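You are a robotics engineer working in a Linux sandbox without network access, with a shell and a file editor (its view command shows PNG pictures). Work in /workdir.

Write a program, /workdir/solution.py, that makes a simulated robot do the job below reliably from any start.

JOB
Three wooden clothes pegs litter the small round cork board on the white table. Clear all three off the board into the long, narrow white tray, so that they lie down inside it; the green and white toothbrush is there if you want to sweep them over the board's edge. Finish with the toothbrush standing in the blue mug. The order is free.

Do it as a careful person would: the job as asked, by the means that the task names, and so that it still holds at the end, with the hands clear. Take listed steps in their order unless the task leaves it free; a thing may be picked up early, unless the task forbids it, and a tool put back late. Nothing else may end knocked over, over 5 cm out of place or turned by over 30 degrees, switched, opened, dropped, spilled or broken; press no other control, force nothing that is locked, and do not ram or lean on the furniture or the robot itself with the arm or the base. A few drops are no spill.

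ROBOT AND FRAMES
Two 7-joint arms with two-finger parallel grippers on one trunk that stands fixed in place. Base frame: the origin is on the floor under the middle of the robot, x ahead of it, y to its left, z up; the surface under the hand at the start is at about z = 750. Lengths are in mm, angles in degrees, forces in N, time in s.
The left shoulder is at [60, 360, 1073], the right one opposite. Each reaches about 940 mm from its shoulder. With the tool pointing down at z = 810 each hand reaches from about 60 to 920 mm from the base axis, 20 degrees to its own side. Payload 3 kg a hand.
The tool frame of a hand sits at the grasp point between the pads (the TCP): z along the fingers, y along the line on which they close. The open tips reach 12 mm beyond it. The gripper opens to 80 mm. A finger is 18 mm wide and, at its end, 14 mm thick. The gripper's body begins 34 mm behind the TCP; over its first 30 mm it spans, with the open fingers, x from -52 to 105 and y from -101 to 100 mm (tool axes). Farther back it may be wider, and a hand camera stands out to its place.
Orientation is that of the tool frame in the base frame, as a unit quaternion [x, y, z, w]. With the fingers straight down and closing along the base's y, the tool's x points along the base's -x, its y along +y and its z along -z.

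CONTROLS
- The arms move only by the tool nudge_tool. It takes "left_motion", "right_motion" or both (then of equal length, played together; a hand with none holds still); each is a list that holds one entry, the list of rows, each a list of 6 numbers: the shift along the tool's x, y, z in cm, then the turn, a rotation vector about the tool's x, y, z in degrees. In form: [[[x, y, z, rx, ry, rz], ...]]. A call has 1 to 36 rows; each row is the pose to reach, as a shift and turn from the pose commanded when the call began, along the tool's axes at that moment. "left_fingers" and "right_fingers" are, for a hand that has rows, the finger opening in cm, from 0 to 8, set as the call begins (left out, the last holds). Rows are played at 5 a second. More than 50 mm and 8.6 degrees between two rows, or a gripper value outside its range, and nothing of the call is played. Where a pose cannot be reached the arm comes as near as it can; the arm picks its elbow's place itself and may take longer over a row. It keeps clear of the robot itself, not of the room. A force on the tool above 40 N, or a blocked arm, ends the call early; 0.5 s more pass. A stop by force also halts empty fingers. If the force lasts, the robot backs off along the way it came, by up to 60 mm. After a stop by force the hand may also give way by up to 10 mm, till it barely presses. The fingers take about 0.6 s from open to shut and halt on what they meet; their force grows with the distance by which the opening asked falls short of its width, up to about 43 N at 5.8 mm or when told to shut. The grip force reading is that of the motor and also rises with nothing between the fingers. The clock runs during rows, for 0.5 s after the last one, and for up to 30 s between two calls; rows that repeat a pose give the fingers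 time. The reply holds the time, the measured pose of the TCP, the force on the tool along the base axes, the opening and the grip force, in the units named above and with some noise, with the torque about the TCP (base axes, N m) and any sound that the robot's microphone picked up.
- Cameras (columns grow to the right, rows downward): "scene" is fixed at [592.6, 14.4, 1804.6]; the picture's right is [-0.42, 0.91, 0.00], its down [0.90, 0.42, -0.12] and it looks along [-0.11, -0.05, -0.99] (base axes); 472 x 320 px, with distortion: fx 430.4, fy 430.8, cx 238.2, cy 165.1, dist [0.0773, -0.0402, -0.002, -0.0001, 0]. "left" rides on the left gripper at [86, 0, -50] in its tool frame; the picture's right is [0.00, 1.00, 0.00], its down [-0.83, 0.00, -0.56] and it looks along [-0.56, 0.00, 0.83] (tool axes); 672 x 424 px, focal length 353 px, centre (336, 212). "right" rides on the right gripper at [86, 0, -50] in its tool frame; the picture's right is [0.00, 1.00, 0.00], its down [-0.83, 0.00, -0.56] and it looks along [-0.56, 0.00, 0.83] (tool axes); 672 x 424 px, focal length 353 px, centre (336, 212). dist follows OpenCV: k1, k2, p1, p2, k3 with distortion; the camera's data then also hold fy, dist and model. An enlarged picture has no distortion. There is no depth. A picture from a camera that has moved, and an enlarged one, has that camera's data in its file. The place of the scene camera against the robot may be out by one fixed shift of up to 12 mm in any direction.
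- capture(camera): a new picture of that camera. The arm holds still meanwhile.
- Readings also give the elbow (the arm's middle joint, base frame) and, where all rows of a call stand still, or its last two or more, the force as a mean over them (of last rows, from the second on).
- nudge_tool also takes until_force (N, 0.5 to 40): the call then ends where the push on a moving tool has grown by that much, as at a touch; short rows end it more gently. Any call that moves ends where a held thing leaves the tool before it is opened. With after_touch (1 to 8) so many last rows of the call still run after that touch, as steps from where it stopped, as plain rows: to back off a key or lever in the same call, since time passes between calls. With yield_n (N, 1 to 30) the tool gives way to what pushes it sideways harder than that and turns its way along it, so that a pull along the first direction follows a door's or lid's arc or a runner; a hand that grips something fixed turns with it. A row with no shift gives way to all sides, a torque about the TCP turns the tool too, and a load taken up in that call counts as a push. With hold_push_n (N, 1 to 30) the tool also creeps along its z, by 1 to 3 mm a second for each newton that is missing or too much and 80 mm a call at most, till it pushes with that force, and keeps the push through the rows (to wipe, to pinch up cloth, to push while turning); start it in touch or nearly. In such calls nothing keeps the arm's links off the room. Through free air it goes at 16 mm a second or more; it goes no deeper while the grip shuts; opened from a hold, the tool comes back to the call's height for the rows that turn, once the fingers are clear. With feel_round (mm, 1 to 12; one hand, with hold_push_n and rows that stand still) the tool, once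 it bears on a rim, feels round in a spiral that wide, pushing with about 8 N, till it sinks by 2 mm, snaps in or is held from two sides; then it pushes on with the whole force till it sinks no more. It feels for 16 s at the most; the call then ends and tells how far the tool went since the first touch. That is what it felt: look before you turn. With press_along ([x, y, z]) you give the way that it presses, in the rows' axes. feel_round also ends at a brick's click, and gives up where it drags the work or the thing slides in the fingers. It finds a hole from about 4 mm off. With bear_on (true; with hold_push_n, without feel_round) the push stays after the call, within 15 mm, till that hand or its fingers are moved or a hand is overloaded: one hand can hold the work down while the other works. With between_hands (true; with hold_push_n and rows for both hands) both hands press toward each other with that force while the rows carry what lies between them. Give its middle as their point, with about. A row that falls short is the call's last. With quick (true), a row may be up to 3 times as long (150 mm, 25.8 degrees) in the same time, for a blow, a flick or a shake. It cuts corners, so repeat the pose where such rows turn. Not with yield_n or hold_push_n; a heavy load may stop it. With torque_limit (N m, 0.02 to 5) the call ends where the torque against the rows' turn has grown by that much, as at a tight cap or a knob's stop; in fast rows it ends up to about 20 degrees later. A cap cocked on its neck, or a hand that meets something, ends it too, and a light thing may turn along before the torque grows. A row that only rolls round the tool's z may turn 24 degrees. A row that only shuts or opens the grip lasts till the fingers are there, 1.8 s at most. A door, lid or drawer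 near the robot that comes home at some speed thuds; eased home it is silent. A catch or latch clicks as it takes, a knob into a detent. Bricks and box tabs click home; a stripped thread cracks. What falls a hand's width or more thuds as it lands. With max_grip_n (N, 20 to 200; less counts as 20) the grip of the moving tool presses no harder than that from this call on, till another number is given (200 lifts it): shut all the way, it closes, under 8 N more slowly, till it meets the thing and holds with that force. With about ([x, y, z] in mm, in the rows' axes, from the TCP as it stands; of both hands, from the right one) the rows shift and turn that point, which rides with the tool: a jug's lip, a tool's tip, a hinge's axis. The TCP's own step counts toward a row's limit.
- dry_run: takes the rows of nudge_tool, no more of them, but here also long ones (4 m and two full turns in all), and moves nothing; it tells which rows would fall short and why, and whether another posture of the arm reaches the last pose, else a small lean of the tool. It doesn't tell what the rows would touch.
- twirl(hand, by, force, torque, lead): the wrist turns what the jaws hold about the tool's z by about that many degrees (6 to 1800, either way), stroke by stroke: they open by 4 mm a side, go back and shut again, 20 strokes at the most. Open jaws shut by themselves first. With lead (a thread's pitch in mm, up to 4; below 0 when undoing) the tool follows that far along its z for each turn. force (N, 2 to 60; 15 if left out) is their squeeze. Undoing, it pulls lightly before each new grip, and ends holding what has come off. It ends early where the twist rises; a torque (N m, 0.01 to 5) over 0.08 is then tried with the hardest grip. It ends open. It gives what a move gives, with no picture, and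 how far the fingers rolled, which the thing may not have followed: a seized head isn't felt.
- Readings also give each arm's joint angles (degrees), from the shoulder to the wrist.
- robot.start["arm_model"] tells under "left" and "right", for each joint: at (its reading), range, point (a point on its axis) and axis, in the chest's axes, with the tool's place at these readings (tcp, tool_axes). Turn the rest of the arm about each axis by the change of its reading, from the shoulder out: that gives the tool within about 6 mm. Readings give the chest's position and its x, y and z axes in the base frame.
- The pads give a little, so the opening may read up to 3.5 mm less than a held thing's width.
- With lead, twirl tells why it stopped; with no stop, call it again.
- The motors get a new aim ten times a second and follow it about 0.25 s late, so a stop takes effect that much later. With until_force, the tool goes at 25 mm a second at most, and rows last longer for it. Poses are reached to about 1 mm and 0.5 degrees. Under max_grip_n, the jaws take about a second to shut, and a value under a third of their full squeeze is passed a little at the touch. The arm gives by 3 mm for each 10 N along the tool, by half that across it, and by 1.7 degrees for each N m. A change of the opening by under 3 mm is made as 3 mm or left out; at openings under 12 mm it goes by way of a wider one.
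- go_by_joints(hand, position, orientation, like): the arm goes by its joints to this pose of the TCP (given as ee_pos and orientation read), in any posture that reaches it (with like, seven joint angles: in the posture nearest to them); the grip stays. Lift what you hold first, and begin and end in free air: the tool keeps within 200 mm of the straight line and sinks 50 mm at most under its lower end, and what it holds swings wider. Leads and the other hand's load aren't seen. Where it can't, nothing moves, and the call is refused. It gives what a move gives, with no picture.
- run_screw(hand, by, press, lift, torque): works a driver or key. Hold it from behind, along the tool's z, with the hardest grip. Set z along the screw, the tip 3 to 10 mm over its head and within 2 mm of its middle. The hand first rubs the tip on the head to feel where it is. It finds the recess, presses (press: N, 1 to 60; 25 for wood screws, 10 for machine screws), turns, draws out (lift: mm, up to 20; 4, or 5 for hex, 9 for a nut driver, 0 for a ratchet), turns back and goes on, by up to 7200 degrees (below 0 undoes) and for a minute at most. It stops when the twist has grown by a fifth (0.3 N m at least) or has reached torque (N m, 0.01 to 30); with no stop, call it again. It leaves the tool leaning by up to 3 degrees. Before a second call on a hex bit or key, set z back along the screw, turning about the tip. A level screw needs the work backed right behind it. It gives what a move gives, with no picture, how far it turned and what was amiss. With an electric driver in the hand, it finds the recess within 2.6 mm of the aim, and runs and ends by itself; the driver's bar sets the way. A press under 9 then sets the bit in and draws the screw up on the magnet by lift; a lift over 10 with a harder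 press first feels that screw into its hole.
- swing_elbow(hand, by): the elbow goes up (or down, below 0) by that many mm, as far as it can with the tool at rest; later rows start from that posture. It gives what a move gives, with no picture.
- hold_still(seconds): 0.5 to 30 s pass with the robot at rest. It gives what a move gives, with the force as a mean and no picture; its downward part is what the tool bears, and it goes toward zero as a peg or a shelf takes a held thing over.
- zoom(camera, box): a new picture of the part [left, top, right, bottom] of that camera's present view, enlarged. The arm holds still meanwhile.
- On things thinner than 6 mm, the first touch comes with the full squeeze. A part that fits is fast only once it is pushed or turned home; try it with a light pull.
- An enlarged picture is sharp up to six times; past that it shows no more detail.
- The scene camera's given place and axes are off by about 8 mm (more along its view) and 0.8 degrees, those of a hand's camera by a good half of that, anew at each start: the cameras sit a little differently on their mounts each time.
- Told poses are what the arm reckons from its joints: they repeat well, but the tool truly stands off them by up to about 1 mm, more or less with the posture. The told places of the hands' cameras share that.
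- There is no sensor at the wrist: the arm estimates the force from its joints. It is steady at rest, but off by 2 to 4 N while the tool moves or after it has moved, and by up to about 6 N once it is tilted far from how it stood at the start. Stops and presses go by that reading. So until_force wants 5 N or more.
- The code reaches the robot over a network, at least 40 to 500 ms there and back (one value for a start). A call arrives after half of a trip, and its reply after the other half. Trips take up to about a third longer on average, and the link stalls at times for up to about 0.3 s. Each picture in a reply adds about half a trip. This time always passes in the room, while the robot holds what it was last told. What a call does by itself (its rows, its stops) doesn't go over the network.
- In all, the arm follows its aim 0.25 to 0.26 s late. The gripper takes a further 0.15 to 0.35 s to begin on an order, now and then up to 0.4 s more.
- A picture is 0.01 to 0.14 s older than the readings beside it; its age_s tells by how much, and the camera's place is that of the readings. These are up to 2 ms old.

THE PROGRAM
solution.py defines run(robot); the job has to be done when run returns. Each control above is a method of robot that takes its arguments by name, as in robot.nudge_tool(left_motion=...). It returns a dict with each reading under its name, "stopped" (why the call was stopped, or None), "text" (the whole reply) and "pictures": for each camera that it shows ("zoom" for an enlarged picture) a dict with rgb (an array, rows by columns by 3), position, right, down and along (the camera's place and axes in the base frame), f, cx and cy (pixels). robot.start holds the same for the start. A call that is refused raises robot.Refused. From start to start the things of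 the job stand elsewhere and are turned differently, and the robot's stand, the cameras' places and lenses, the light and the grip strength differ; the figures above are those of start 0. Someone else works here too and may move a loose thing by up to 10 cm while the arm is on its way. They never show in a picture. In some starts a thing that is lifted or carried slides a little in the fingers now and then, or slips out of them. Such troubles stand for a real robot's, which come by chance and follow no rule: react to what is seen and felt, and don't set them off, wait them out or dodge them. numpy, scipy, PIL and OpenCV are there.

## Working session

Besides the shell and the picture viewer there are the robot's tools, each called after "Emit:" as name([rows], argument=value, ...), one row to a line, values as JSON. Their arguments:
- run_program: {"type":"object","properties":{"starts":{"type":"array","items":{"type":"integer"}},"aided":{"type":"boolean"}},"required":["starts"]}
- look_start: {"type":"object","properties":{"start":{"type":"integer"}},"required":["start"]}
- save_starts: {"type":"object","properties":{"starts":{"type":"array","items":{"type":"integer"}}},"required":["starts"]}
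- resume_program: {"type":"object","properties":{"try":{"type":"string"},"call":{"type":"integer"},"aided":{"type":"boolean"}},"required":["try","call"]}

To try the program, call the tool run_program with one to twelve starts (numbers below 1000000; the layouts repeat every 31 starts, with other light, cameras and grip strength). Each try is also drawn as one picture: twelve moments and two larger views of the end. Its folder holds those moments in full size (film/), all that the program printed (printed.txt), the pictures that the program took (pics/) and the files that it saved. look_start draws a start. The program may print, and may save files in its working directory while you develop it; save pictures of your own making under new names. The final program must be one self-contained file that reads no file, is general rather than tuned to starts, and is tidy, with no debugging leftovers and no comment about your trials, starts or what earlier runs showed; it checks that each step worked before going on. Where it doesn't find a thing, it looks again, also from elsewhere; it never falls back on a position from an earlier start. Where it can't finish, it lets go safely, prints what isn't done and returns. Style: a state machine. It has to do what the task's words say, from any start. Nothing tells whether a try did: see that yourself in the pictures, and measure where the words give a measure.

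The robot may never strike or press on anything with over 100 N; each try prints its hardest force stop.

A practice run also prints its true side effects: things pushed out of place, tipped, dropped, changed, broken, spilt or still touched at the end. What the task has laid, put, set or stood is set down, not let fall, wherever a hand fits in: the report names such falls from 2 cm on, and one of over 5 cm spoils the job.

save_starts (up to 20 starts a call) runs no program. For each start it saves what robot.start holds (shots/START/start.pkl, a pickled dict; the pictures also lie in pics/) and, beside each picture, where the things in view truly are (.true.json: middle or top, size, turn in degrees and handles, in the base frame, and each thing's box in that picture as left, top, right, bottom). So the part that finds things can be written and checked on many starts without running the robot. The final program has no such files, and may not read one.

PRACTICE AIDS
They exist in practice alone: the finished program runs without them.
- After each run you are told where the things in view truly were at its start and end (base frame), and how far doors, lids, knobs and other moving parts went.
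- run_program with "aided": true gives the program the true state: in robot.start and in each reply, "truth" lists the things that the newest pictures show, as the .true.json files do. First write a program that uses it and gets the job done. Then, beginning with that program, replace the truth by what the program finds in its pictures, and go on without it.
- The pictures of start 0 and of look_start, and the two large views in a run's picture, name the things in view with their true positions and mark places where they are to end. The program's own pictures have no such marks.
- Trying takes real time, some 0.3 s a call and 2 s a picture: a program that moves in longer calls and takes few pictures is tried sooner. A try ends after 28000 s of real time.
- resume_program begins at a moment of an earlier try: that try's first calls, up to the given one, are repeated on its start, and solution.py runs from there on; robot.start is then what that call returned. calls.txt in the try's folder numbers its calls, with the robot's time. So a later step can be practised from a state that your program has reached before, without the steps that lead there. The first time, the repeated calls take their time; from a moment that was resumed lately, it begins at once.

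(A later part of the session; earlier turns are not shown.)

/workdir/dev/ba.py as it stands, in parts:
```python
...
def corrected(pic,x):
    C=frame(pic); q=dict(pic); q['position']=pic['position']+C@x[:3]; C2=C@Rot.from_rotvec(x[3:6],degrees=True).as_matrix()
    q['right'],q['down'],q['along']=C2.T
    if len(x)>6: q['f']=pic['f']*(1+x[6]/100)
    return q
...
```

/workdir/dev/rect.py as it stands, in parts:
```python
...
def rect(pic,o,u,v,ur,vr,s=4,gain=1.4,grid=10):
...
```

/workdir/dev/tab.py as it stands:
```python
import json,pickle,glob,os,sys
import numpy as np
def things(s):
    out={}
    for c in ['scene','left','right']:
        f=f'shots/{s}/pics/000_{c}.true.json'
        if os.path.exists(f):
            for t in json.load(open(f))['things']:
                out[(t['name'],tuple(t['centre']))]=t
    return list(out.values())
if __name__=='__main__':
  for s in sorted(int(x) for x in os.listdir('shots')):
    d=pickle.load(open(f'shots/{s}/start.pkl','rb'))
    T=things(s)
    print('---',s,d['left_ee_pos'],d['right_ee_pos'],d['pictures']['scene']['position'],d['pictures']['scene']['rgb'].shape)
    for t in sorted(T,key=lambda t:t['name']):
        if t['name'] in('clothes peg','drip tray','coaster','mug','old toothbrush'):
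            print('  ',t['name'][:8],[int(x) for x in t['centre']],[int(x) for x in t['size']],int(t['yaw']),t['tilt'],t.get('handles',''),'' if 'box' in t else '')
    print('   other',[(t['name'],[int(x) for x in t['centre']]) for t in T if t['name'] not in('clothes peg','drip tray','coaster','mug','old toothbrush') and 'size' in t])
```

View /workdir/view/a.png

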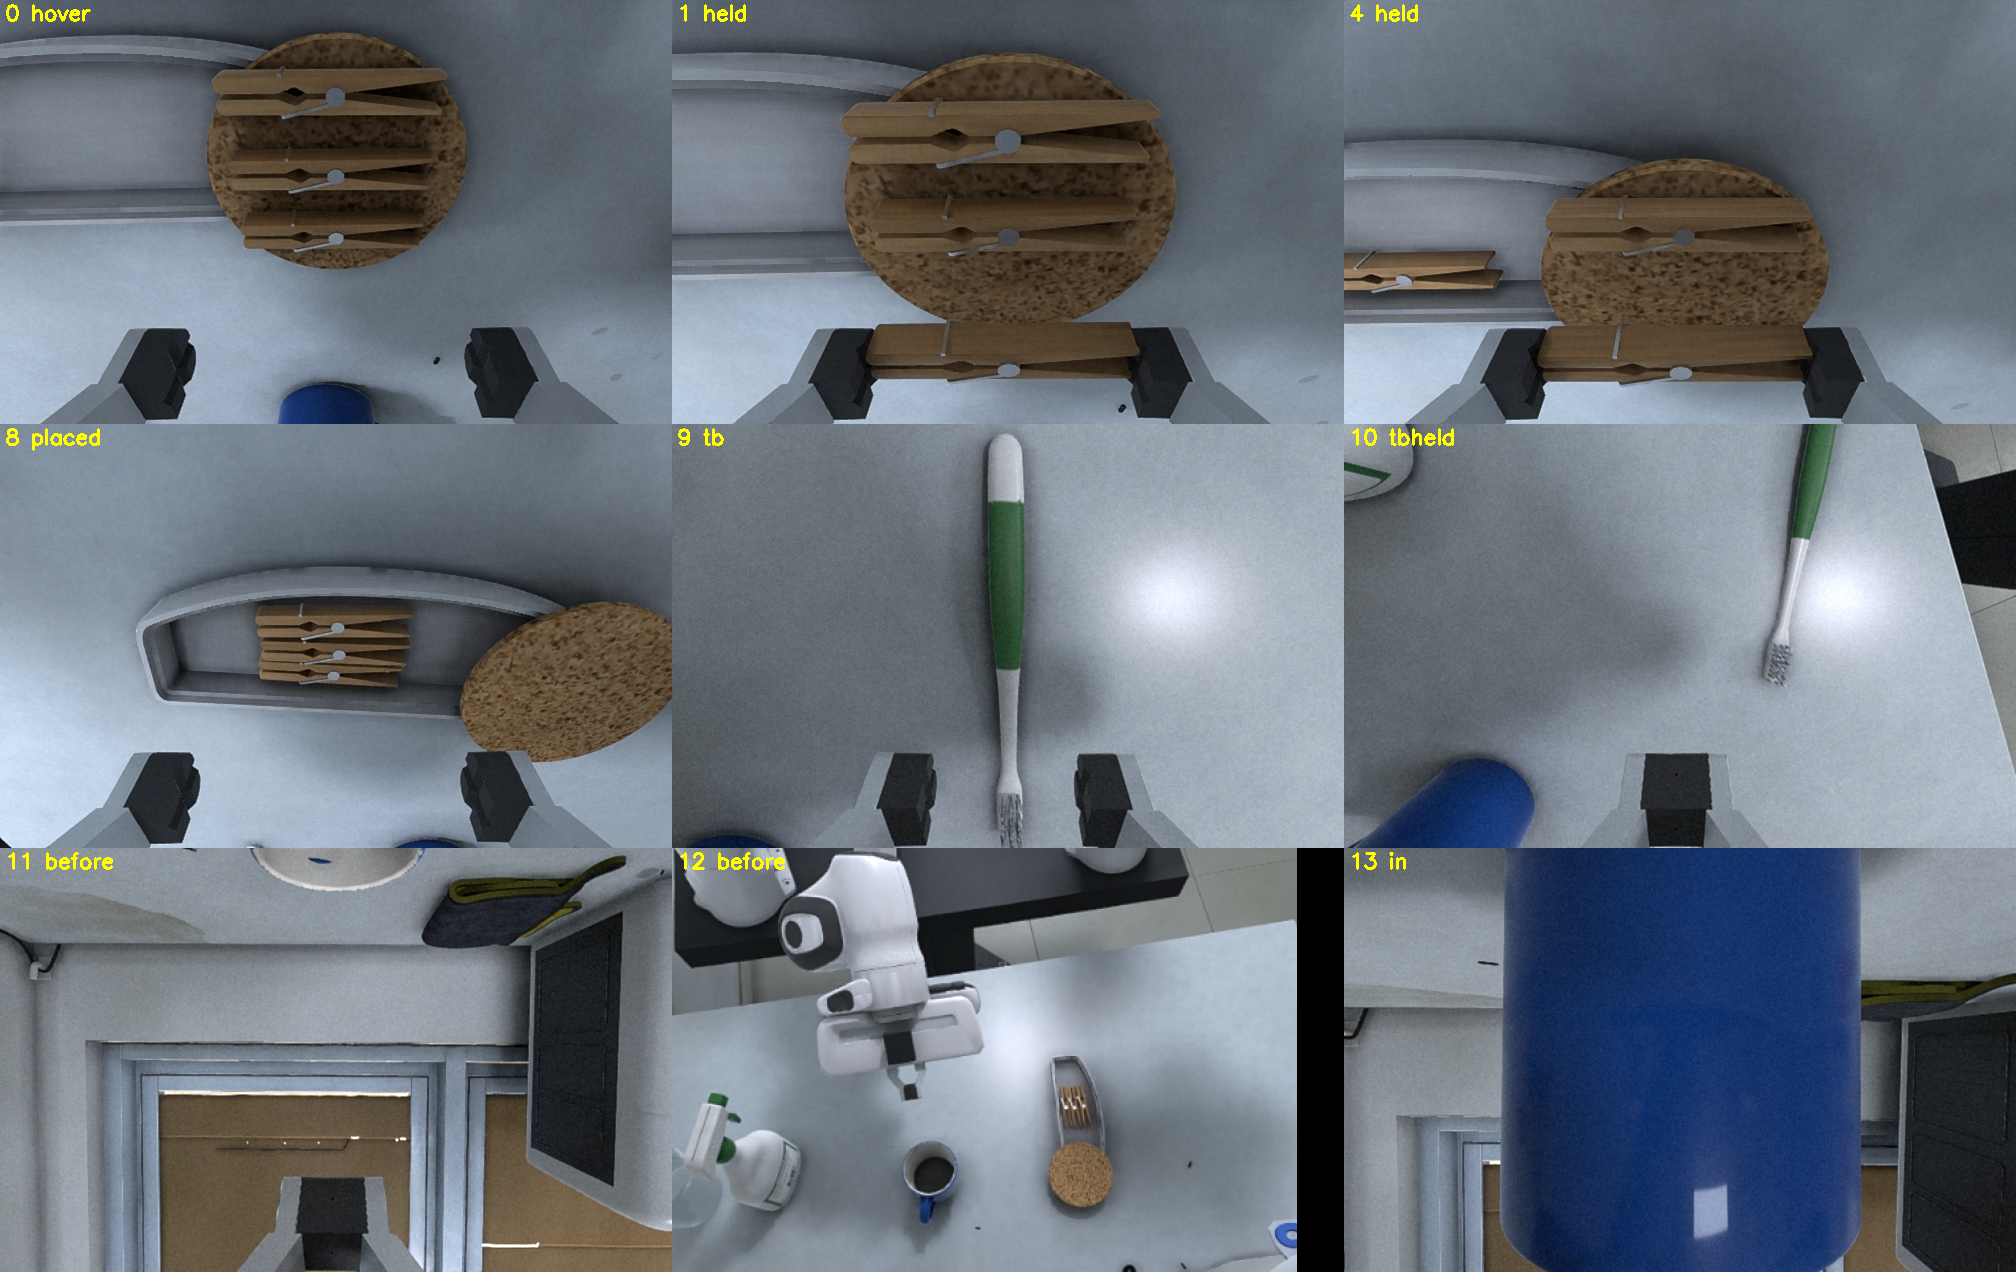

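```bash
cd /workdir; cat > dev/t2.py <<'E'
import sys; sys.path.insert(0,'dev')
from ba import *
from tab import things
X=pickle.load(open('dev/startcal.pkl','rb'))
def pic(s,h): return corrected(pickle.load(open(f'shots/{s}/start.pkl','rb'))['pictures'][h],X[2*s+(h=='right')][:6])
for s in (4,18): print([t for t in things(s) if t['name'] in('water dispenser','blue cold water paddle','spray bottle','spray bottle trigger','measuring jug')])
a=rect(pic(1,'left'),[850,348,750],[0,1,0],[1,0,0],(-200,250),(-150,150),s=1.4,grid=20,gain=1.6)
a2=rect(pic(1,'left'),[850,348,950],[0,1,0],[1,0,0],(-200,250),(-150,150),s=1.4,grid=20,gain=1.6)
L=pickle.load(open('runs/003_start0/log.pkl','rb'))
b=rect(L[6]['pic'],[850,398-70,750],[1,0,0],[0,0,-1],(-200,250),(-400,20),s=1,grid=20,gain=1.2)
b=np.pad(b,((0,0),(0,630-450),(0,0)))
t=np.radians(-20); u=[np.cos(t),np.sin(t),0]; v=[-np.sin(t),np.cos(t),0]
def bo(s): return [t for t in things(s) if t['name']=='spray bottle'][0]['centre']
c=[rect(pic(s,'right'),[*bo(s)[:2],750],u,[0,0,-1],(-105,105),(-290,10),s=1.5,grid=20,gain=1.6) for s in (5,6,9,29)]
d=rect(pic(0,'right'),[675,-475,895],[0,1,0],[1,0,0],(-220,200),(-150,150),s=1.5,grid=20,gain=1.6)
cv2.imwrite('view/a.png',np.vstack([np.hstack([a,a2,b]),np.hstack(c+[d])])[...,::-1])
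E
python3 dev/t2.py
```

```text
[{'name': 'spray bottle trigger', 'centre': [610.0, -408.0, 975.0], 'handles': [[604.0, -405.0, 970.0]], 'moves': 'turns', 'axis': [-0.34, -0.94, 0.0], 'pivot': [614.0, -409.0, 998.0], 'now': -0.0, 'shut_open': [0.0, 20.0], 'box': [196, 342, 227, 393]}, {'name': 'blue cold water paddle', 'centre': [850.0, 298.0, 950.0], 'handles': [[833.0, 298.0, 948.0]], 'moves': 'turns', 'axis': [-0.04, -1.0, 0.0], 'pivot': [880.0, 297.0, 958.0], 'now': -0.0, 'shut_open': [0.0, 20.0]}, {'name': 'spray bottle', 'centre': [645.0, -420.0, 885.0], 'size': [111.0, 58.0, 270.0], 'yaw': -20.0, 'tilt': 0, 'foot_top_z': [750.0, 1020.0], 'box': [177, 210, 274, 424]}, {'name': 'measuring jug', 'centre': [649.0, -575.0, 822.0], 'size': [173.0, 120.0, 145.0], 'yaw': -90.0, 'tilt': 0, 'foot_top_z': [750.0, 895.0], 'handles': [[649.0, -655.0, 830.0]], 'box': [14, 210, 190, 356]}, {'name': 'water dispenser', 'centre': [990.0, 347.0, 942.0], 'size': [282.0, 291.0, 385.0], 'yaw': -92.0, 'tilt': 0, 'foot_top_z': [750.0, 1135.0], 'box': [583, 335, 672, 424]}]
[{'name': 'spray bottle trigger', 'centre': [608.0, -358.0, 975.0], 'handles': [[602.0, -355.0, 970.0]], 'moves': 'turns', 'axis': [-0.34, -0.94, 0.0], 'pivot': [612.0, -359.0, 998.0], 'now': -0.0, 'shut_open': [0.0, 20.0], 'box': [126, 104, 167, 145]}, {'name': 'blue cold water paddle', 'centre': [800.0, 348.0, 950.0], 'handles': [[783.0, 348.0, 948.0]], 'moves': 'turns', 'axis': [-0.04, -1.0, 0.0], 'pivot': [830.0, 346.0, 958.0], 'now': -0.0, 'shut_open': [0.0, 20.0]}, {'name': 'spray bottle', 'centre': [643.0, -370.0, 885.0], 'size': [111.0, 58.0, 270.0], 'yaw': -20.0, 'tilt': 0, 'foot_top_z': [750.0, 1020.0], 'box': [71, 39, 253, 257]}, {'name': 'measuring jug', 'centre': [648.0, -525.0, 822.0], 'size': [173.0, 120.0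, 145.0], 'yaw': -90.0, 'tilt': 0, 'foot_top_z': [750.0, 895.0], 'handles': [[648.0, -605.0, 830.0]], 'box': [0, 43, 151, 199]}, {'name': 'water dispenser', 'centre': [940.0, 397.0, 942.0], 'size': [282.0, 291.0, 385.0], 'yaw': -92.0, 'tilt': 0, 'foot_top_z': [750.0, 1135.0], 'box': [608, 235, 672, 407]}]
```

View /workdir/view/a.png

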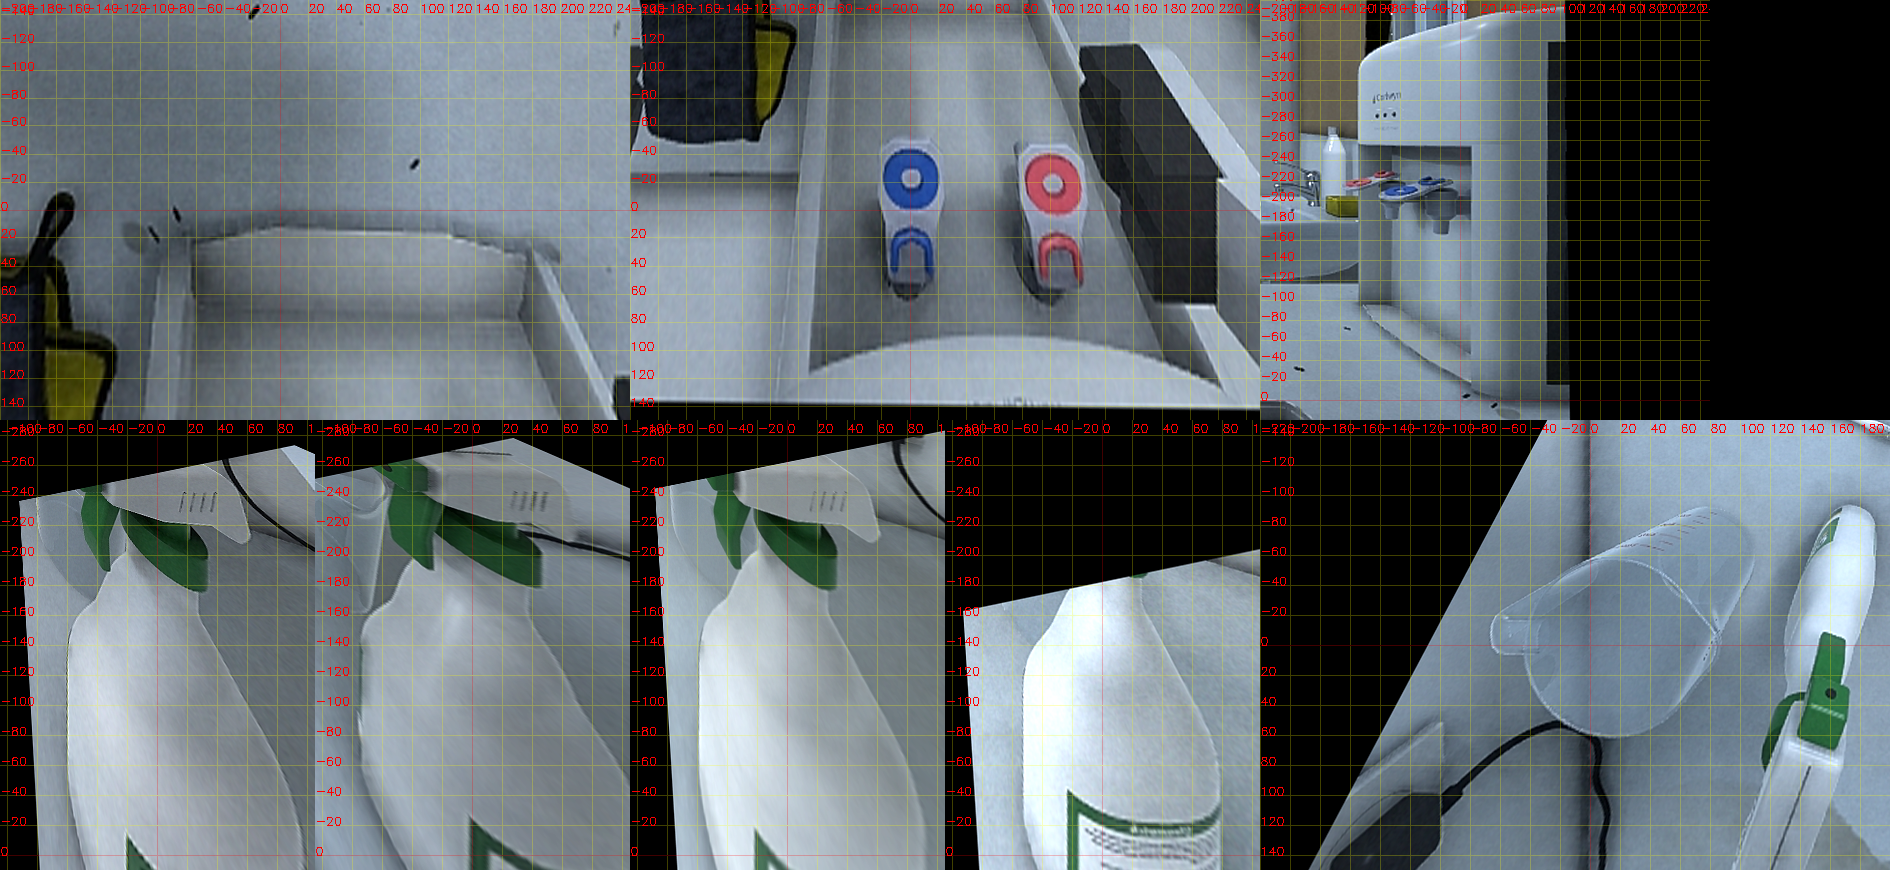

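```bash
cd /workdir; ls -la . dev runs; cat dev/base.py; cat dev/fcal.py
```

```text
.:
total 40
drwxr-xr-x  8 agent agent 4096 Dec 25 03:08 .
drwxr-xr-x 22 root  root  4096 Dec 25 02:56 ..
drwxr-xr-x  2 agent agent 4096 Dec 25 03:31 dev
drwxr-xr-x  2 agent agent 4096 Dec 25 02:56 pics
drwxr-xr-x  8 agent agent 4096 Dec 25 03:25 runs
drwxr-xr-x 42 agent agent 4096 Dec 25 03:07 shots
-rw-r--r--  1 agent agent 5247 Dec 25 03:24 solution.py
drwxr-xr-x  3 agent agent 4096 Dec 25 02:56 start0
drwxr-xr-x  2 agent agent 4096 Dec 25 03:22 view

dev:
total 84
drwxr-xr-x 2 agent agent 4096 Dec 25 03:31 .
drwxr-xr-x 8 agent agent 4096 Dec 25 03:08 ..
-rw-r--r-- 1 agent agent 3937 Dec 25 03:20 ba.py
-rw-r--r-- 1 agent agent 1799 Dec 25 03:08 base.py
-rw-r--r-- 1 agent agent  685 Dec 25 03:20 cal.pkl
-rw-r--r-- 1 agent agent 1374 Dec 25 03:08 ex1.py
-rw-r--r-- 1 agent agent 1184 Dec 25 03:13 ex2.py
-rw-r--r-- 1 agent agent 3448 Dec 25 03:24 ex3.py
-rw-r--r-- 1 agent agent 3604 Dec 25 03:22 fcal.py
-rw-r--r-- 1 agent agent 2051 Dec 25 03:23 fcal2.py
-rw-r--r-- 1 agent agent  574 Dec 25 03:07 mont.py
-rw-r--r-- 1 agent agent 1484 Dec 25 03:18 pad.py
-rw-r--r-- 1 agent agent 1028 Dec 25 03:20 pad2.py
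-rw-r--r-- 1 agent agent 1474 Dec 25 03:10 rect.py
-rw-r--r-- 1 agent agent 1087 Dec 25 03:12 rel.py
-rw-r--r-- 1 agent agent  654 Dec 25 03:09 showlog.py
-rw-r--r-- 1 agent agent 5913 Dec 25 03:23 startcal.pkl
-rw-r--r-- 1 agent agent 1581 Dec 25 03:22 t1.py
-rw-r--r-- 1 agent agent 1240 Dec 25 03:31 t2.py
-rw-r--r-- 1 agent agent 1071 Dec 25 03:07 tab.py

runs:
total 32
drwxr-xr-x 8 agent agent 4096 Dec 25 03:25 .
drwxr-xr-x 8 agent agent 4096 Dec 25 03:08 ..
drwxr-xr-x 4 agent agent 4096 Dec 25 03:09 003_start0
drwxr-xr-x 4 agent agent 4096 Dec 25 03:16 004_start18
drwxr-xr-x 4 agent agent 4096 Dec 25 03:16 004_start2
drwxr-xr-x 4 agent agent 4096 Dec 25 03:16 004_start28
drwxr-xr-x 4 agent agent 4096 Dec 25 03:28 005_start10
drwxr-xr-x 4 agent agent 4096 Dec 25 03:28 005_start26
import numpy as np, pickle, cv2
from scipy.spatial.transform import Rotation as Rot
DOWN=np.array([[-1.,0,0],[0,1,0],[0,0,-1]])
def Rz(a): return Rot.from_euler('z',a,degrees=True).as_matrix()
def Ry(a): return Rot.from_euler('y',a,degrees=True).as_matrix()
def Rx(a): return Rot.from_euler('x',a,degrees=True).as_matrix()
class Bot:
    def __init__(s,robot):
        s.r=robot; s.last=robot.start; s.log=[]
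    def pose(s,h):
        return np.array(s.last[h+'_ee_pos'],float), Rot.from_quat(s.last[h+'_orientation']).as_matrix()
    def call(s,name,**k):
        r=getattr(s.r,name)(**k)
        if 'left_ee_pos' in r: s.last=r
        return r
    def move(s,h,p,R=None,fingers=None,step=40,astep=8,**kw):
        while True:
            p0,R0=s.pose(h)
            R1=R0 if R is None else R
            d=R0.T@(np.array(p,float)-p0); rv=Rot.from_matrix(R0.T@R1).as_rotvec(degrees=True)
            n=max(1,int(np.ceil(max(np.linalg.norm(d)/step,np.linalg.norm(rv)/astep))))
            rows=[list(np.r_[d/10,rv]*(i+1)/n) for i in range(min(n,36))]
            k={h+'_motion':[[[float(x) for x in r] for r in rows]]}
            if fingers is not None: k[h+'_fingers']=fingers/10
            r=s.call('nudge_tool',**k,**kw)
            if r['stopped']: print('STOP',r['stopped'])
            if n<=36 or r['stopped']: return r
    def snap(s,cam,tag,box=None):
        r=s.call('capture',camera=cam) if box is None else s.call('zoom',camera=cam,box=box)
        pic=list(r['pictures'].values())[0]
        s.log.append(dict(tag=tag,cam=cam,pic=pic,state={k:v for k,v in s.last.items() if k not in('pictures',)},truth=r.get('truth')))
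        return pic
    def save(s,name='log.pkl'):
        pickle.dump(s.log,open(name,'wb'))
def find(truth,name): return [t for t in truth if t['name']==name]
import os; os.environ['OMP_NUM_THREADS']='1'; os.environ['OPENBLAS_NUM_THREADS']='1'
import sys; sys.path.insert(0,'dev')
import numpy as np, cv2, pickle, time
from scipy.spatial.transform import Rotation as Rot
from scipy import ndimage
MOUNT_AT=np.array([86.4,0,-50.])
MOUNT_AXES=np.array([[0,1,0],[-0.8268,0,-0.5625],[-0.5625,0,0.8268]]).T
PAD=np.array([(9.1,0,10.0),(9.1,9.4,10.1),(9.1,9.4,-5.1),(9.1,8.3,-5.1),(-7.1,7.5,-5.4),(-7.5,0,-5.2),(-8.4,0,1.6),(-4.6,0,1.9),(-8.3,0,6.4),(-9.0,0,8.6),(-6.9,0,11.1),(-2.6,0,12.6),(2.2,0,10.7),(3.0,0,12.75),(6.3,0,12.2)])
def outline(PAD,width):
    P=[];D=[];S=[];I=[]
    for side in(-1,1):
        V=(PAD+[0,width/2,0])*[1,side,1]
        for i,(a,b) in enumerate(zip(V,np.roll(V,-1,0))):
            n=int(np.linalg.norm(b-a)/1.0)
            if n<3: continue
            for t in np.linspace(0,1,n+1)[1:-1]:
                P.append(a+(b-a)*t); D.append((b-a)/np.linalg.norm(b-a)); S.append(side); I.append((i,t))
    return np.array(P),np.array(D),np.array(S),I
def sample(im,uv):
    return ndimage.map_coordinates(im,[uv[...,1]-.5,uv[...,0]-.5],order=1,mode='constant',cval=np.nan)
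def calib(pic,width,PAD=PAD):
    g=np.log(cv2.GaussianBlur(pic['rgb'].astype(np.float32).mean(2),(0,0),0.7)+20)
    P,D,S,I=outline(PAD,width)
    def px(x,Q=P):
        q=((Q-MOUNT_AT)@MOUNT_AXES-x[:3])@Rot.from_rotvec(x[3:],degrees=True).as_matrix()
        return q[:,:2]/q[:,2:]*pic['f']+[pic['cx'],pic['cy']]
    t=px(np.zeros(6),P+D*.1)-px(np.zeros(6)); t/=np.linalg.norm(t,axis=1)[:,None]
    N=np.c_[t[:,1],-t[:,0]]*S[:,None]
    q=(P-MOUNT_AT)@MOUNT_AXES
    G=np.stack(np.meshgrid(np.arange(-10,10.1,.6),np.arange(-10,10.1,.6),np.arange(-21,21.1,1.5)),-1).reshape(-1,1,3)
    k=slice(None,None,3); d=q[k]-G; uv=d[...,:2]/d[...,2:]*pic['f']+[pic['cx'],pic['cy']]
    sc=np.nan_to_num(np.clip(sample(g,uv+3*N[k])-sample(g,uv-3*N[k]),-.4,.4),nan=0.1).mean(1)
    x=np.r_[G[sc.argmax(),0],0,0,0]; sig=np.array([8,8,12,.3,.3,.3])
    for reach in(5,3,2,2):
        uv=px(x); o=np.arange(-reach,reach+.01,.25)
        L=uv[:,None]+o[None,:,None]*N[:,None]
        e=np.nan_to_num(np.exp(sample(g,L+.75*N[:,None]))-np.exp(sample(g,L-.75*N[:,None])))
        j=e.argmax(1); ok=(e.max(1)>6)&(j>0)&(j<len(o)-1)
        w=np.clip(e-0.7*e.max(1,keepdims=True),0,None)+1e-9; r=(w*o).sum(1)/w.sum(1)
        J=np.stack([((px(x+1e-3*np.eye(6)[i])-uv)*N).sum(1)/1e-3 for i in range(6)],1)
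        W=ok/np.sqrt(1+(r/(reach/3))**2)/1.0
        x=x+np.linalg.lstsq(np.r_[J*W[:,None],np.diag(1/sig)],np.r_[r*W,-x/sig],rcond=None)[0]
    return x,(ok&(abs(r)<1)).mean(),r,ok,sc.max()
if __name__=='__main__':
    np.set_printoptions(suppress=True,linewidth=200)
    cal=pickle.load(open('dev/cal.pkl','rb'))
    for s,h in cal:
        L=pickle.load(open(f'runs/004_start{s}/log.pkl','rb'))
        E=[e for e in L if e['cam']==h and e['tag']in('ba','fing80')][:4]
        print(s,h,np.round(cal[s,h][:6],2))
        for e in E[::3]:
            t=time.time(); x,q,r,ok,sc=calib(e['pic'],e['state'][h+'_width']); print('      ',np.round(x,2),round(q,2),round(sc,2),round(time.time()-t,2))
    X=[];R=[]
    for s in range(40):
        d=pickle.load(open(f'shots/{s}/start.pkl','rb'))
        for h in('left','right'):
            x,q,r,ok,sc=calib(d['pictures'][h],d[h+'_width']); X.append(np.r_[x,q,sc,d['pictures'][h]['f']]); R.append(np.where(ok,r,np.nan))
    X=np.array(X); print('mean',X.mean(0).round(2),'\nsd',X.std(0).round(2),'\nmin',X.min(0).round(2),'\nmax',X.max(0).round(2))
    print(np.round(np.nanmedian(R,0),1))
    pickle.dump(X,open('dev/startcal.pkl','wb'))
```

```bash
cd /workdir; cat dev/ex3.py; cat dev/rect.py; cat dev/tab.py; cat dev/showlog.py; cat dev/ba.py | head -60
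```

```text
def rep(tag,b,h): 
    r=b.last; print(tag,r['time'],r[h+'_ee_pos'],'F',r[h+'_contact_force'],'w',r[h+'_width'],'g',r[h+'_grasp_force'],r['stopped'] or '', [l for l in r['text'].split('\n') if 'sound' in l or 'heard' in l])
def wrap(a,c=0): return (a-c+180)%360-180+c
def run(robot):
    b=Bot(robot); T=robot.start['truth']; h='left'
    tr=find(T,'drip tray')[0]; a=np.radians(tr['yaw']); u=np.array([np.cos(a),np.sin(a),0]); v=np.array([np.sin(a),-np.cos(a),0]); c=np.array(tr['centre'])*[1,1,0]
    b.move('right',[400,-380,1200],DOWN)
    pegs=sorted(find(T,'clothes peg'),key=lambda t:(np.array(t['centre'])-c)@v)
    for k,(pg,(vv,da)) in enumerate(zip(pegs,[(-19.5,0),(-5,2),(10.7,4.5)])):
        yaw=(pg['yaw']-90+120)%180-120; p=np.array(pg['centre'])*[1,1,0]; R=Rz(yaw)@DOWN
        b.move(h,p+[0,0,850],R,fingers=80); b.move(h,p+[0,0,850],R); b.snap(h,'hover')
        b.move(h,p+[0,0,793],R,until_force=7); rep('down',b,h)
        b.move(h,p+[0,0,793],R,fingers=0); rep('shut',b,h)
        b.move(h,p+[0,0,815],R,step=10); rep('lift',b,h); b.snap(h,'held')
        q=c+u*26+v*vv; R=Rz(yaw+tr['yaw']-pg['yaw']+da)@DOWN
        b.move(h,q+[0,0,815],R,step=20); rep('over',b,h)
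        b.move(h,q+[0,0,772],R,step=10); rep('low',b,h)
        if b.last[h+'_width']>50:
            b.move(h,q+[0,0,760],R,step=1,until_force=6); rep('touch',b,h)
        b.move(h,b.pose(h)[0]+[0,0,1],R,fingers=77); b.call('hold_still',seconds=0.5);rep('open',b,h)
        b.move(h,q+[0,0,850],R,step=15); b.snap(h,'placed')
        for t in find(b.log[-1]['truth'],'clothes peg'):
            d=np.array(t['centre'])-c; print('   peg',round(d@u,1),round(d@v,1),d[2],t['yaw']-tr['yaw'],t['tilt'],t['foot_top_z'])
    b.move(h,[400,380,1200],DOWN)
    h='right'; tb=find(T,'old toothbrush')[0]; mug=find(T,'mug')[0]
    m=np.array(mug['centre']); d=(np.array(mug['handles'][0])-m)*[1,1,0]; m=(m-d/np.linalg.norm(d)*19)*[1,1,0]
    a=np.radians(tb['yaw']); hd=np.array([np.cos(a),np.sin(a),0]); g=np.array(tb['centre'])*[1,1,0]+hd*12
    beta=20; yaw=wrap(tb['yaw'],45)
    R=Rz(yaw)@DOWN@Ry(beta)
    b.move(h,g+[0,0,1100],Rz(yaw/2)@DOWN);b.move(h,g+[0,0,1100],R,fingers=40)
    b.move(h,g+[0,0,830],R); b.snap(h,'tb')
    b.move(h,g+[0,0,772],R); b.move(h,g+[0,0,755],R,step=1,until_force=6); rep('table',b,h)
    b.move(h,b.pose(h)[0]+[0,0,1.5],R); b.move(h,b.pose(h)[0],R,fingers=0);b.call('hold_still',seconds=0.5); rep('shut',b,h)
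    z0=b.pose(h)[0][2]
    b.move(h,g+[0,0,900],R,step=20); rep('lift',b,h); b.snap(h,'tbheld')
    b.move(h,g+[0,0,1000],Rz(yaw/2)@DOWN)
    R2=Rz(0)@DOWN@Ry(beta-78)
    end=R.T@(g-hd*107+[0,0,754.5]-(g+[0,0,z0]))
    goal=m+[-8,0,0]-R2@end
    r=robot.dry_run(right_motion=[[[0,0,-5,0,0,0],[0,0,-60,0,-40,0],[-90,0,0,0,0,170]]]); print(r['text'],r.keys())
    r=robot.dry_run(right_motion=[[[0,0,5,0,0,0],[0,0,5,0,-40,0]]]); print(r['text'],r.keys())
    b.move(h,goal+[-80,0,875],R2); b.snap(h,'before'); b.snap('scene','before')
    b.move(h,goal+[0,0,875],R2); rep('above',b,h)
    b.move(h,goal+[0,0,768],R2,step=15); b.move(h,goal+[0,0,750],R2,step=1,until_force=6); rep('floor',b,h); print('end',b.pose(h)[0]+b.pose(h)[1]@end); b.snap(h,'in')
    b.move(h,b.pose(h)[0]+[0,0,1],R2,fingers=30); b.call('hold_still',seconds=0.5)
    b.move(h,b.pose(h)[0]-R2[:,2]*100,R2,step=15); b.snap(h,'after'); print(find(b.log[-1]['truth'],'old toothbrush'))
    b.move(h,m+[-100,0,1050],DOWN); b.snap(h,'after2')
    b.save()
import pickle,sys,cv2,numpy as np
def project(pic,P):
    d=np.asarray(P,float)-pic['position']
    z=d@pic['along']; x=d@pic['right']/z; y=d@pic['down']/z
    if 'dist' in pic and pic['dist'] is not None:
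        k1,k2,p1,p2,k3=pic['dist']; r2=x*x+y*y; g=1+k1*r2+k2*r2**2+k3*r2**3
        x,y=x*g+2*p1*x*y+p2*(r2+2*x*x), y*g+p1*(r2+2*y*y)+2*p2*x*y
    return np.stack([pic['cx']+pic['f']*x,pic['cy']+pic.get('fy',pic['f'])*y],-1)
def rect(pic,o,u,v,ur,vr,s=4,gain=1.4,grid=10):
    U,V=np.meshgrid(np.arange(ur[0],ur[1],1/s),np.arange(vr[0],vr[1],1/s))
    P=np.array(o,float)+U[...,None]*np.array(u,float)+V[...,None]*np.array(v,float)
    uv=project(pic,P).astype(np.float32)-0.5
    im=cv2.remap(pic['rgb'],uv[...,0],uv[...,1],cv2.INTER_CUBIC)
    im=np.clip(im*gain,0,255).astype(np.uint8)
    if grid:
        ov=im.copy()
        for a in range(int(np.ceil(ur[0]/grid))*grid,ur[1],grid):
            x=int((a-ur[0])*s); cv2.line(ov,(x,0),(x,im.shape[0]),(255,0,0) if a==0 else (255,255,0),1)
        for a in range(int(np.ceil(vr[0]/grid))*grid,vr[1],grid):
            y=int((a-vr[0])*s); cv2.line(ov,(0,y),(im.shape[1],y),(255,0,0) if a==0 else (255,255,0),1)
        im=cv2.addWeighted(im,0.75,ov,0.25,0)
        for a in range(int(np.ceil(ur[0]/20))*20,ur[1],20): cv2.putText(im,str(a),(int((a-ur[0])*s),12),0,0.4,(255,0,0),1)
        for a in range(int(np.ceil(vr[0]/20))*20,vr[1],20): cv2.putText(im,str(a),(0,int((a-vr[0])*s)),0,0.4,(255,0,0),1)
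    return im
import json,pickle,glob,os,sys
import numpy as np
def things(s):
    out={}
    for c in ['scene','left','right']:
        f=f'shots/{s}/pics/000_{c}.true.json'
        if os.path.exists(f):
            for t in json.load(open(f))['things']:
                out[(t['name'],tuple(t['centre']))]=t
    return list(out.values())
if __name__=='__main__':
  for s in sorted(int(x) for x in os.listdir('shots')):
    d=pickle.load(open(f'shots/{s}/start.pkl','rb'))
    T=things(s)
    print('---',s,d['left_ee_pos'],d['right_ee_pos'],d['pictures']['scene']['position'],d['pictures']['scene']['rgb'].shape)
    for t in sorted(T,key=lambda t:t['name']):
        if t['name'] in('clothes peg','drip tray','coaster','mug','old toothbrush'):
            print('  ',t['name'][:8],[int(x) for x in t['centre']],[int(x) for x in t['size']],int(t['yaw']),t['tilt'],t.get('handles',''),'' if 'box' in t else '')
    print('   other',[(t['name'],[int(x) for x in t['centre']]) for t in T if t['name'] not in('clothes peg','drip tray','coaster','mug','old toothbrush') and 'size' in t])
import pickle,sys,cv2,numpy as np
L=pickle.load(open(sys.argv[1],'rb'))
idx=[int(x) for x in sys.argv[3:]] or range(len(L))
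ims=[]
for i in idx:
    e=L[i]; im=e['pic']['rgb']
    im=np.clip(im.astype(float)*1.4,0,255).astype(np.uint8)
    s=min(672/im.shape[1],424/im.shape[0]); im=cv2.resize(im,None,fx=s,fy=s,interpolation=cv2.INTER_AREA)
    c=np.zeros((424,672,3),np.uint8); c[:im.shape[0],:im.shape[1]]=im
    cv2.putText(c,f"{i} {e['tag']}",(5,20),0,0.7,(255,255,0),2); ims.append(c)
n=3 if len(ims)>4 else 2
while len(ims)%n: ims.append(ims[0]*0)
cv2.imwrite(sys.argv[2],np.vstack([np.hstack(ims[i:i+n]) for i in range(0,len(ims),n)])[...,::-1])
import os; os.environ['OMP_NUM_THREADS']='1'; os.environ['OPENBLAS_NUM_THREADS']='1'
import sys; sys.path.insert(0,'dev')
from rect import *
from scipy.spatial.transform import Rotation as Rot
from scipy.optimize import least_squares
def frame(pic):
    C=np.stack([pic['right'],pic['down'],pic['along']],1); u,_,v=np.linalg.svd(C); return u@v
def corrected(pic,x):
    C=frame(pic); q=dict(pic); q['position']=pic['position']+C@x[:3]; C2=C@Rot.from_rotvec(x[3:6],degrees=True).as_matrix()
    q['right'],q['down'],q['along']=C2.T
    if len(x)>6: q['f']=pic['f']*(1+x[6]/100)
    return q
def ba(views,co,x0=None,fsig=0.01,verbose=True):
    s=3; x=np.zeros(7) if x0 is None else np.array(x0,float)
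    for it in range(2):
        F=[]
        for e in views:
            pic=corrected(e['pic'],x)
            im=rect(pic,[co[0],co[1],779],[1,0,0],[0,1,0],(-65,65),(-65,65),s=s,grid=0)
            mask=((im[...,0].astype(int)-im[...,2])>15).astype(np.uint8); mask=cv2.erode(cv2.morphologyEx(mask,cv2.MORPH_CLOSE,np.ones((21,21))),np.ones((11,11)))
            g=cv2.GaussianBlur(cv2.cvtColor(im,cv2.COLOR_RGB2GRAY),(0,0),1.0)
            F.append((g,mask,pic))
        ref=int(np.argmin([f[2]['along'][2] for f in F]))
        pts=cv2.goodFeaturesToTrack(F[ref][0],80,0.01,10,mask=F[ref][1]).reshape(-1,2)
        obs=[]
        for vi,(g,mask,pic) in enumerate(F):
            for pi,p in enumerate(pts):
                a,b=int(p[0]),int(p[1]); r=9; w=30 if it==0 else 5
                if min(a,b)<r+w or max(a,b)>=g.shape[0]-r-w: continue
                t=F[ref][0][b-r:b+r+1,a-r:a+r+1]
                m=cv2.matchTemplate(g[b-r-w:b+r+w+1,a-r-w:a+r+w+1],t,cv2.TM_CCOEFF_NORMED)
                j,i=np.unravel_index(m.argmax(),m.shape)
                if m.max()<0.85 or min(i,j)==0 or max(i,j)==2*w: continue
                di=0.5*(m[j,i-1]-m[j,i+1])/(m[j,i-1]-2*m[j,i]+m[j,i+1]); dj=0.5*(m[j-1,i]-m[j+1,i])/(m[j-1,i]-2*m[j,i]+m[j+1,i])
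                P=np.array([co[0]-65+(a+i-w+di)/s,co[1]-65+(b+j-w+dj)/s,779])
                obs.append((vi,pi,*project(pic,P)))
        obs=np.array(obs); vi=obs[:,0].astype(int); pi=obs[:,1].astype(int)
        cnt=np.bincount(pi,minlength=len(pts)); keep=cnt[pi]>=4; obs,vi,pi=obs[keep],vi[keep],pi[keep]
        ids,pi=np.unique(pi,return_inverse=True); P0=np.c_[co[0]-65+pts[ids,0]/s,co[1]-65+pts[ids,1]/s,np.full(len(ids),779.)]
        nv=len(views)
        def res(z):
            P=z[7+3*nv:].reshape(-1,3); out=np.zeros((len(obs),2)); dv=z[7:7+3*nv].reshape(-1,3)
            for k,e in enumerate(views):
                q=corrected(e['pic'],z[:7]); q['position']=q['position']+dv[k]; m=vi==k
                out[m]=project(q,P[pi[m]])-obs[m,2:]
            return np.r_[out.ravel()/0.3,dv.ravel()/0.3,(P[:,2]-779)/1.0,z[6]/fsig]
        z=np.r_[x,np.zeros(3*nv),P0.ravel()]
        for k in range(14):
            f0=res(z); J=np.stack([(res(z+1e-4*np.eye(len(z))[j])-f0)/1e-4 for j in range(len(z))],1)
            w=1/np.sqrt(1+(f0/max(1,30/2**k))**2); w[2*len(obs):]=1
            z=z-np.linalg.lstsq(J*w[:,None],f0*w,rcond=None)[0]
        class r: pass
        r.x=z; r.fun=res(z)
        x=r.x[:7]
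    P=r.x[7+3*nv:].reshape(-1,3)
    if verbose: print(np.round(x,2),'n',np.bincount(vi),'medres %.3f'%(np.median(np.abs(r.fun[:2*len(obs)]))*0.3),'z %.2f'%np.median(P[:,2]),'dv',np.round(np.std(r.x[7:7+3*nv].reshape(-1,3),0),2))
    return x
if __name__=='__main__':
    out={}
    for s in (2,28,18):
```

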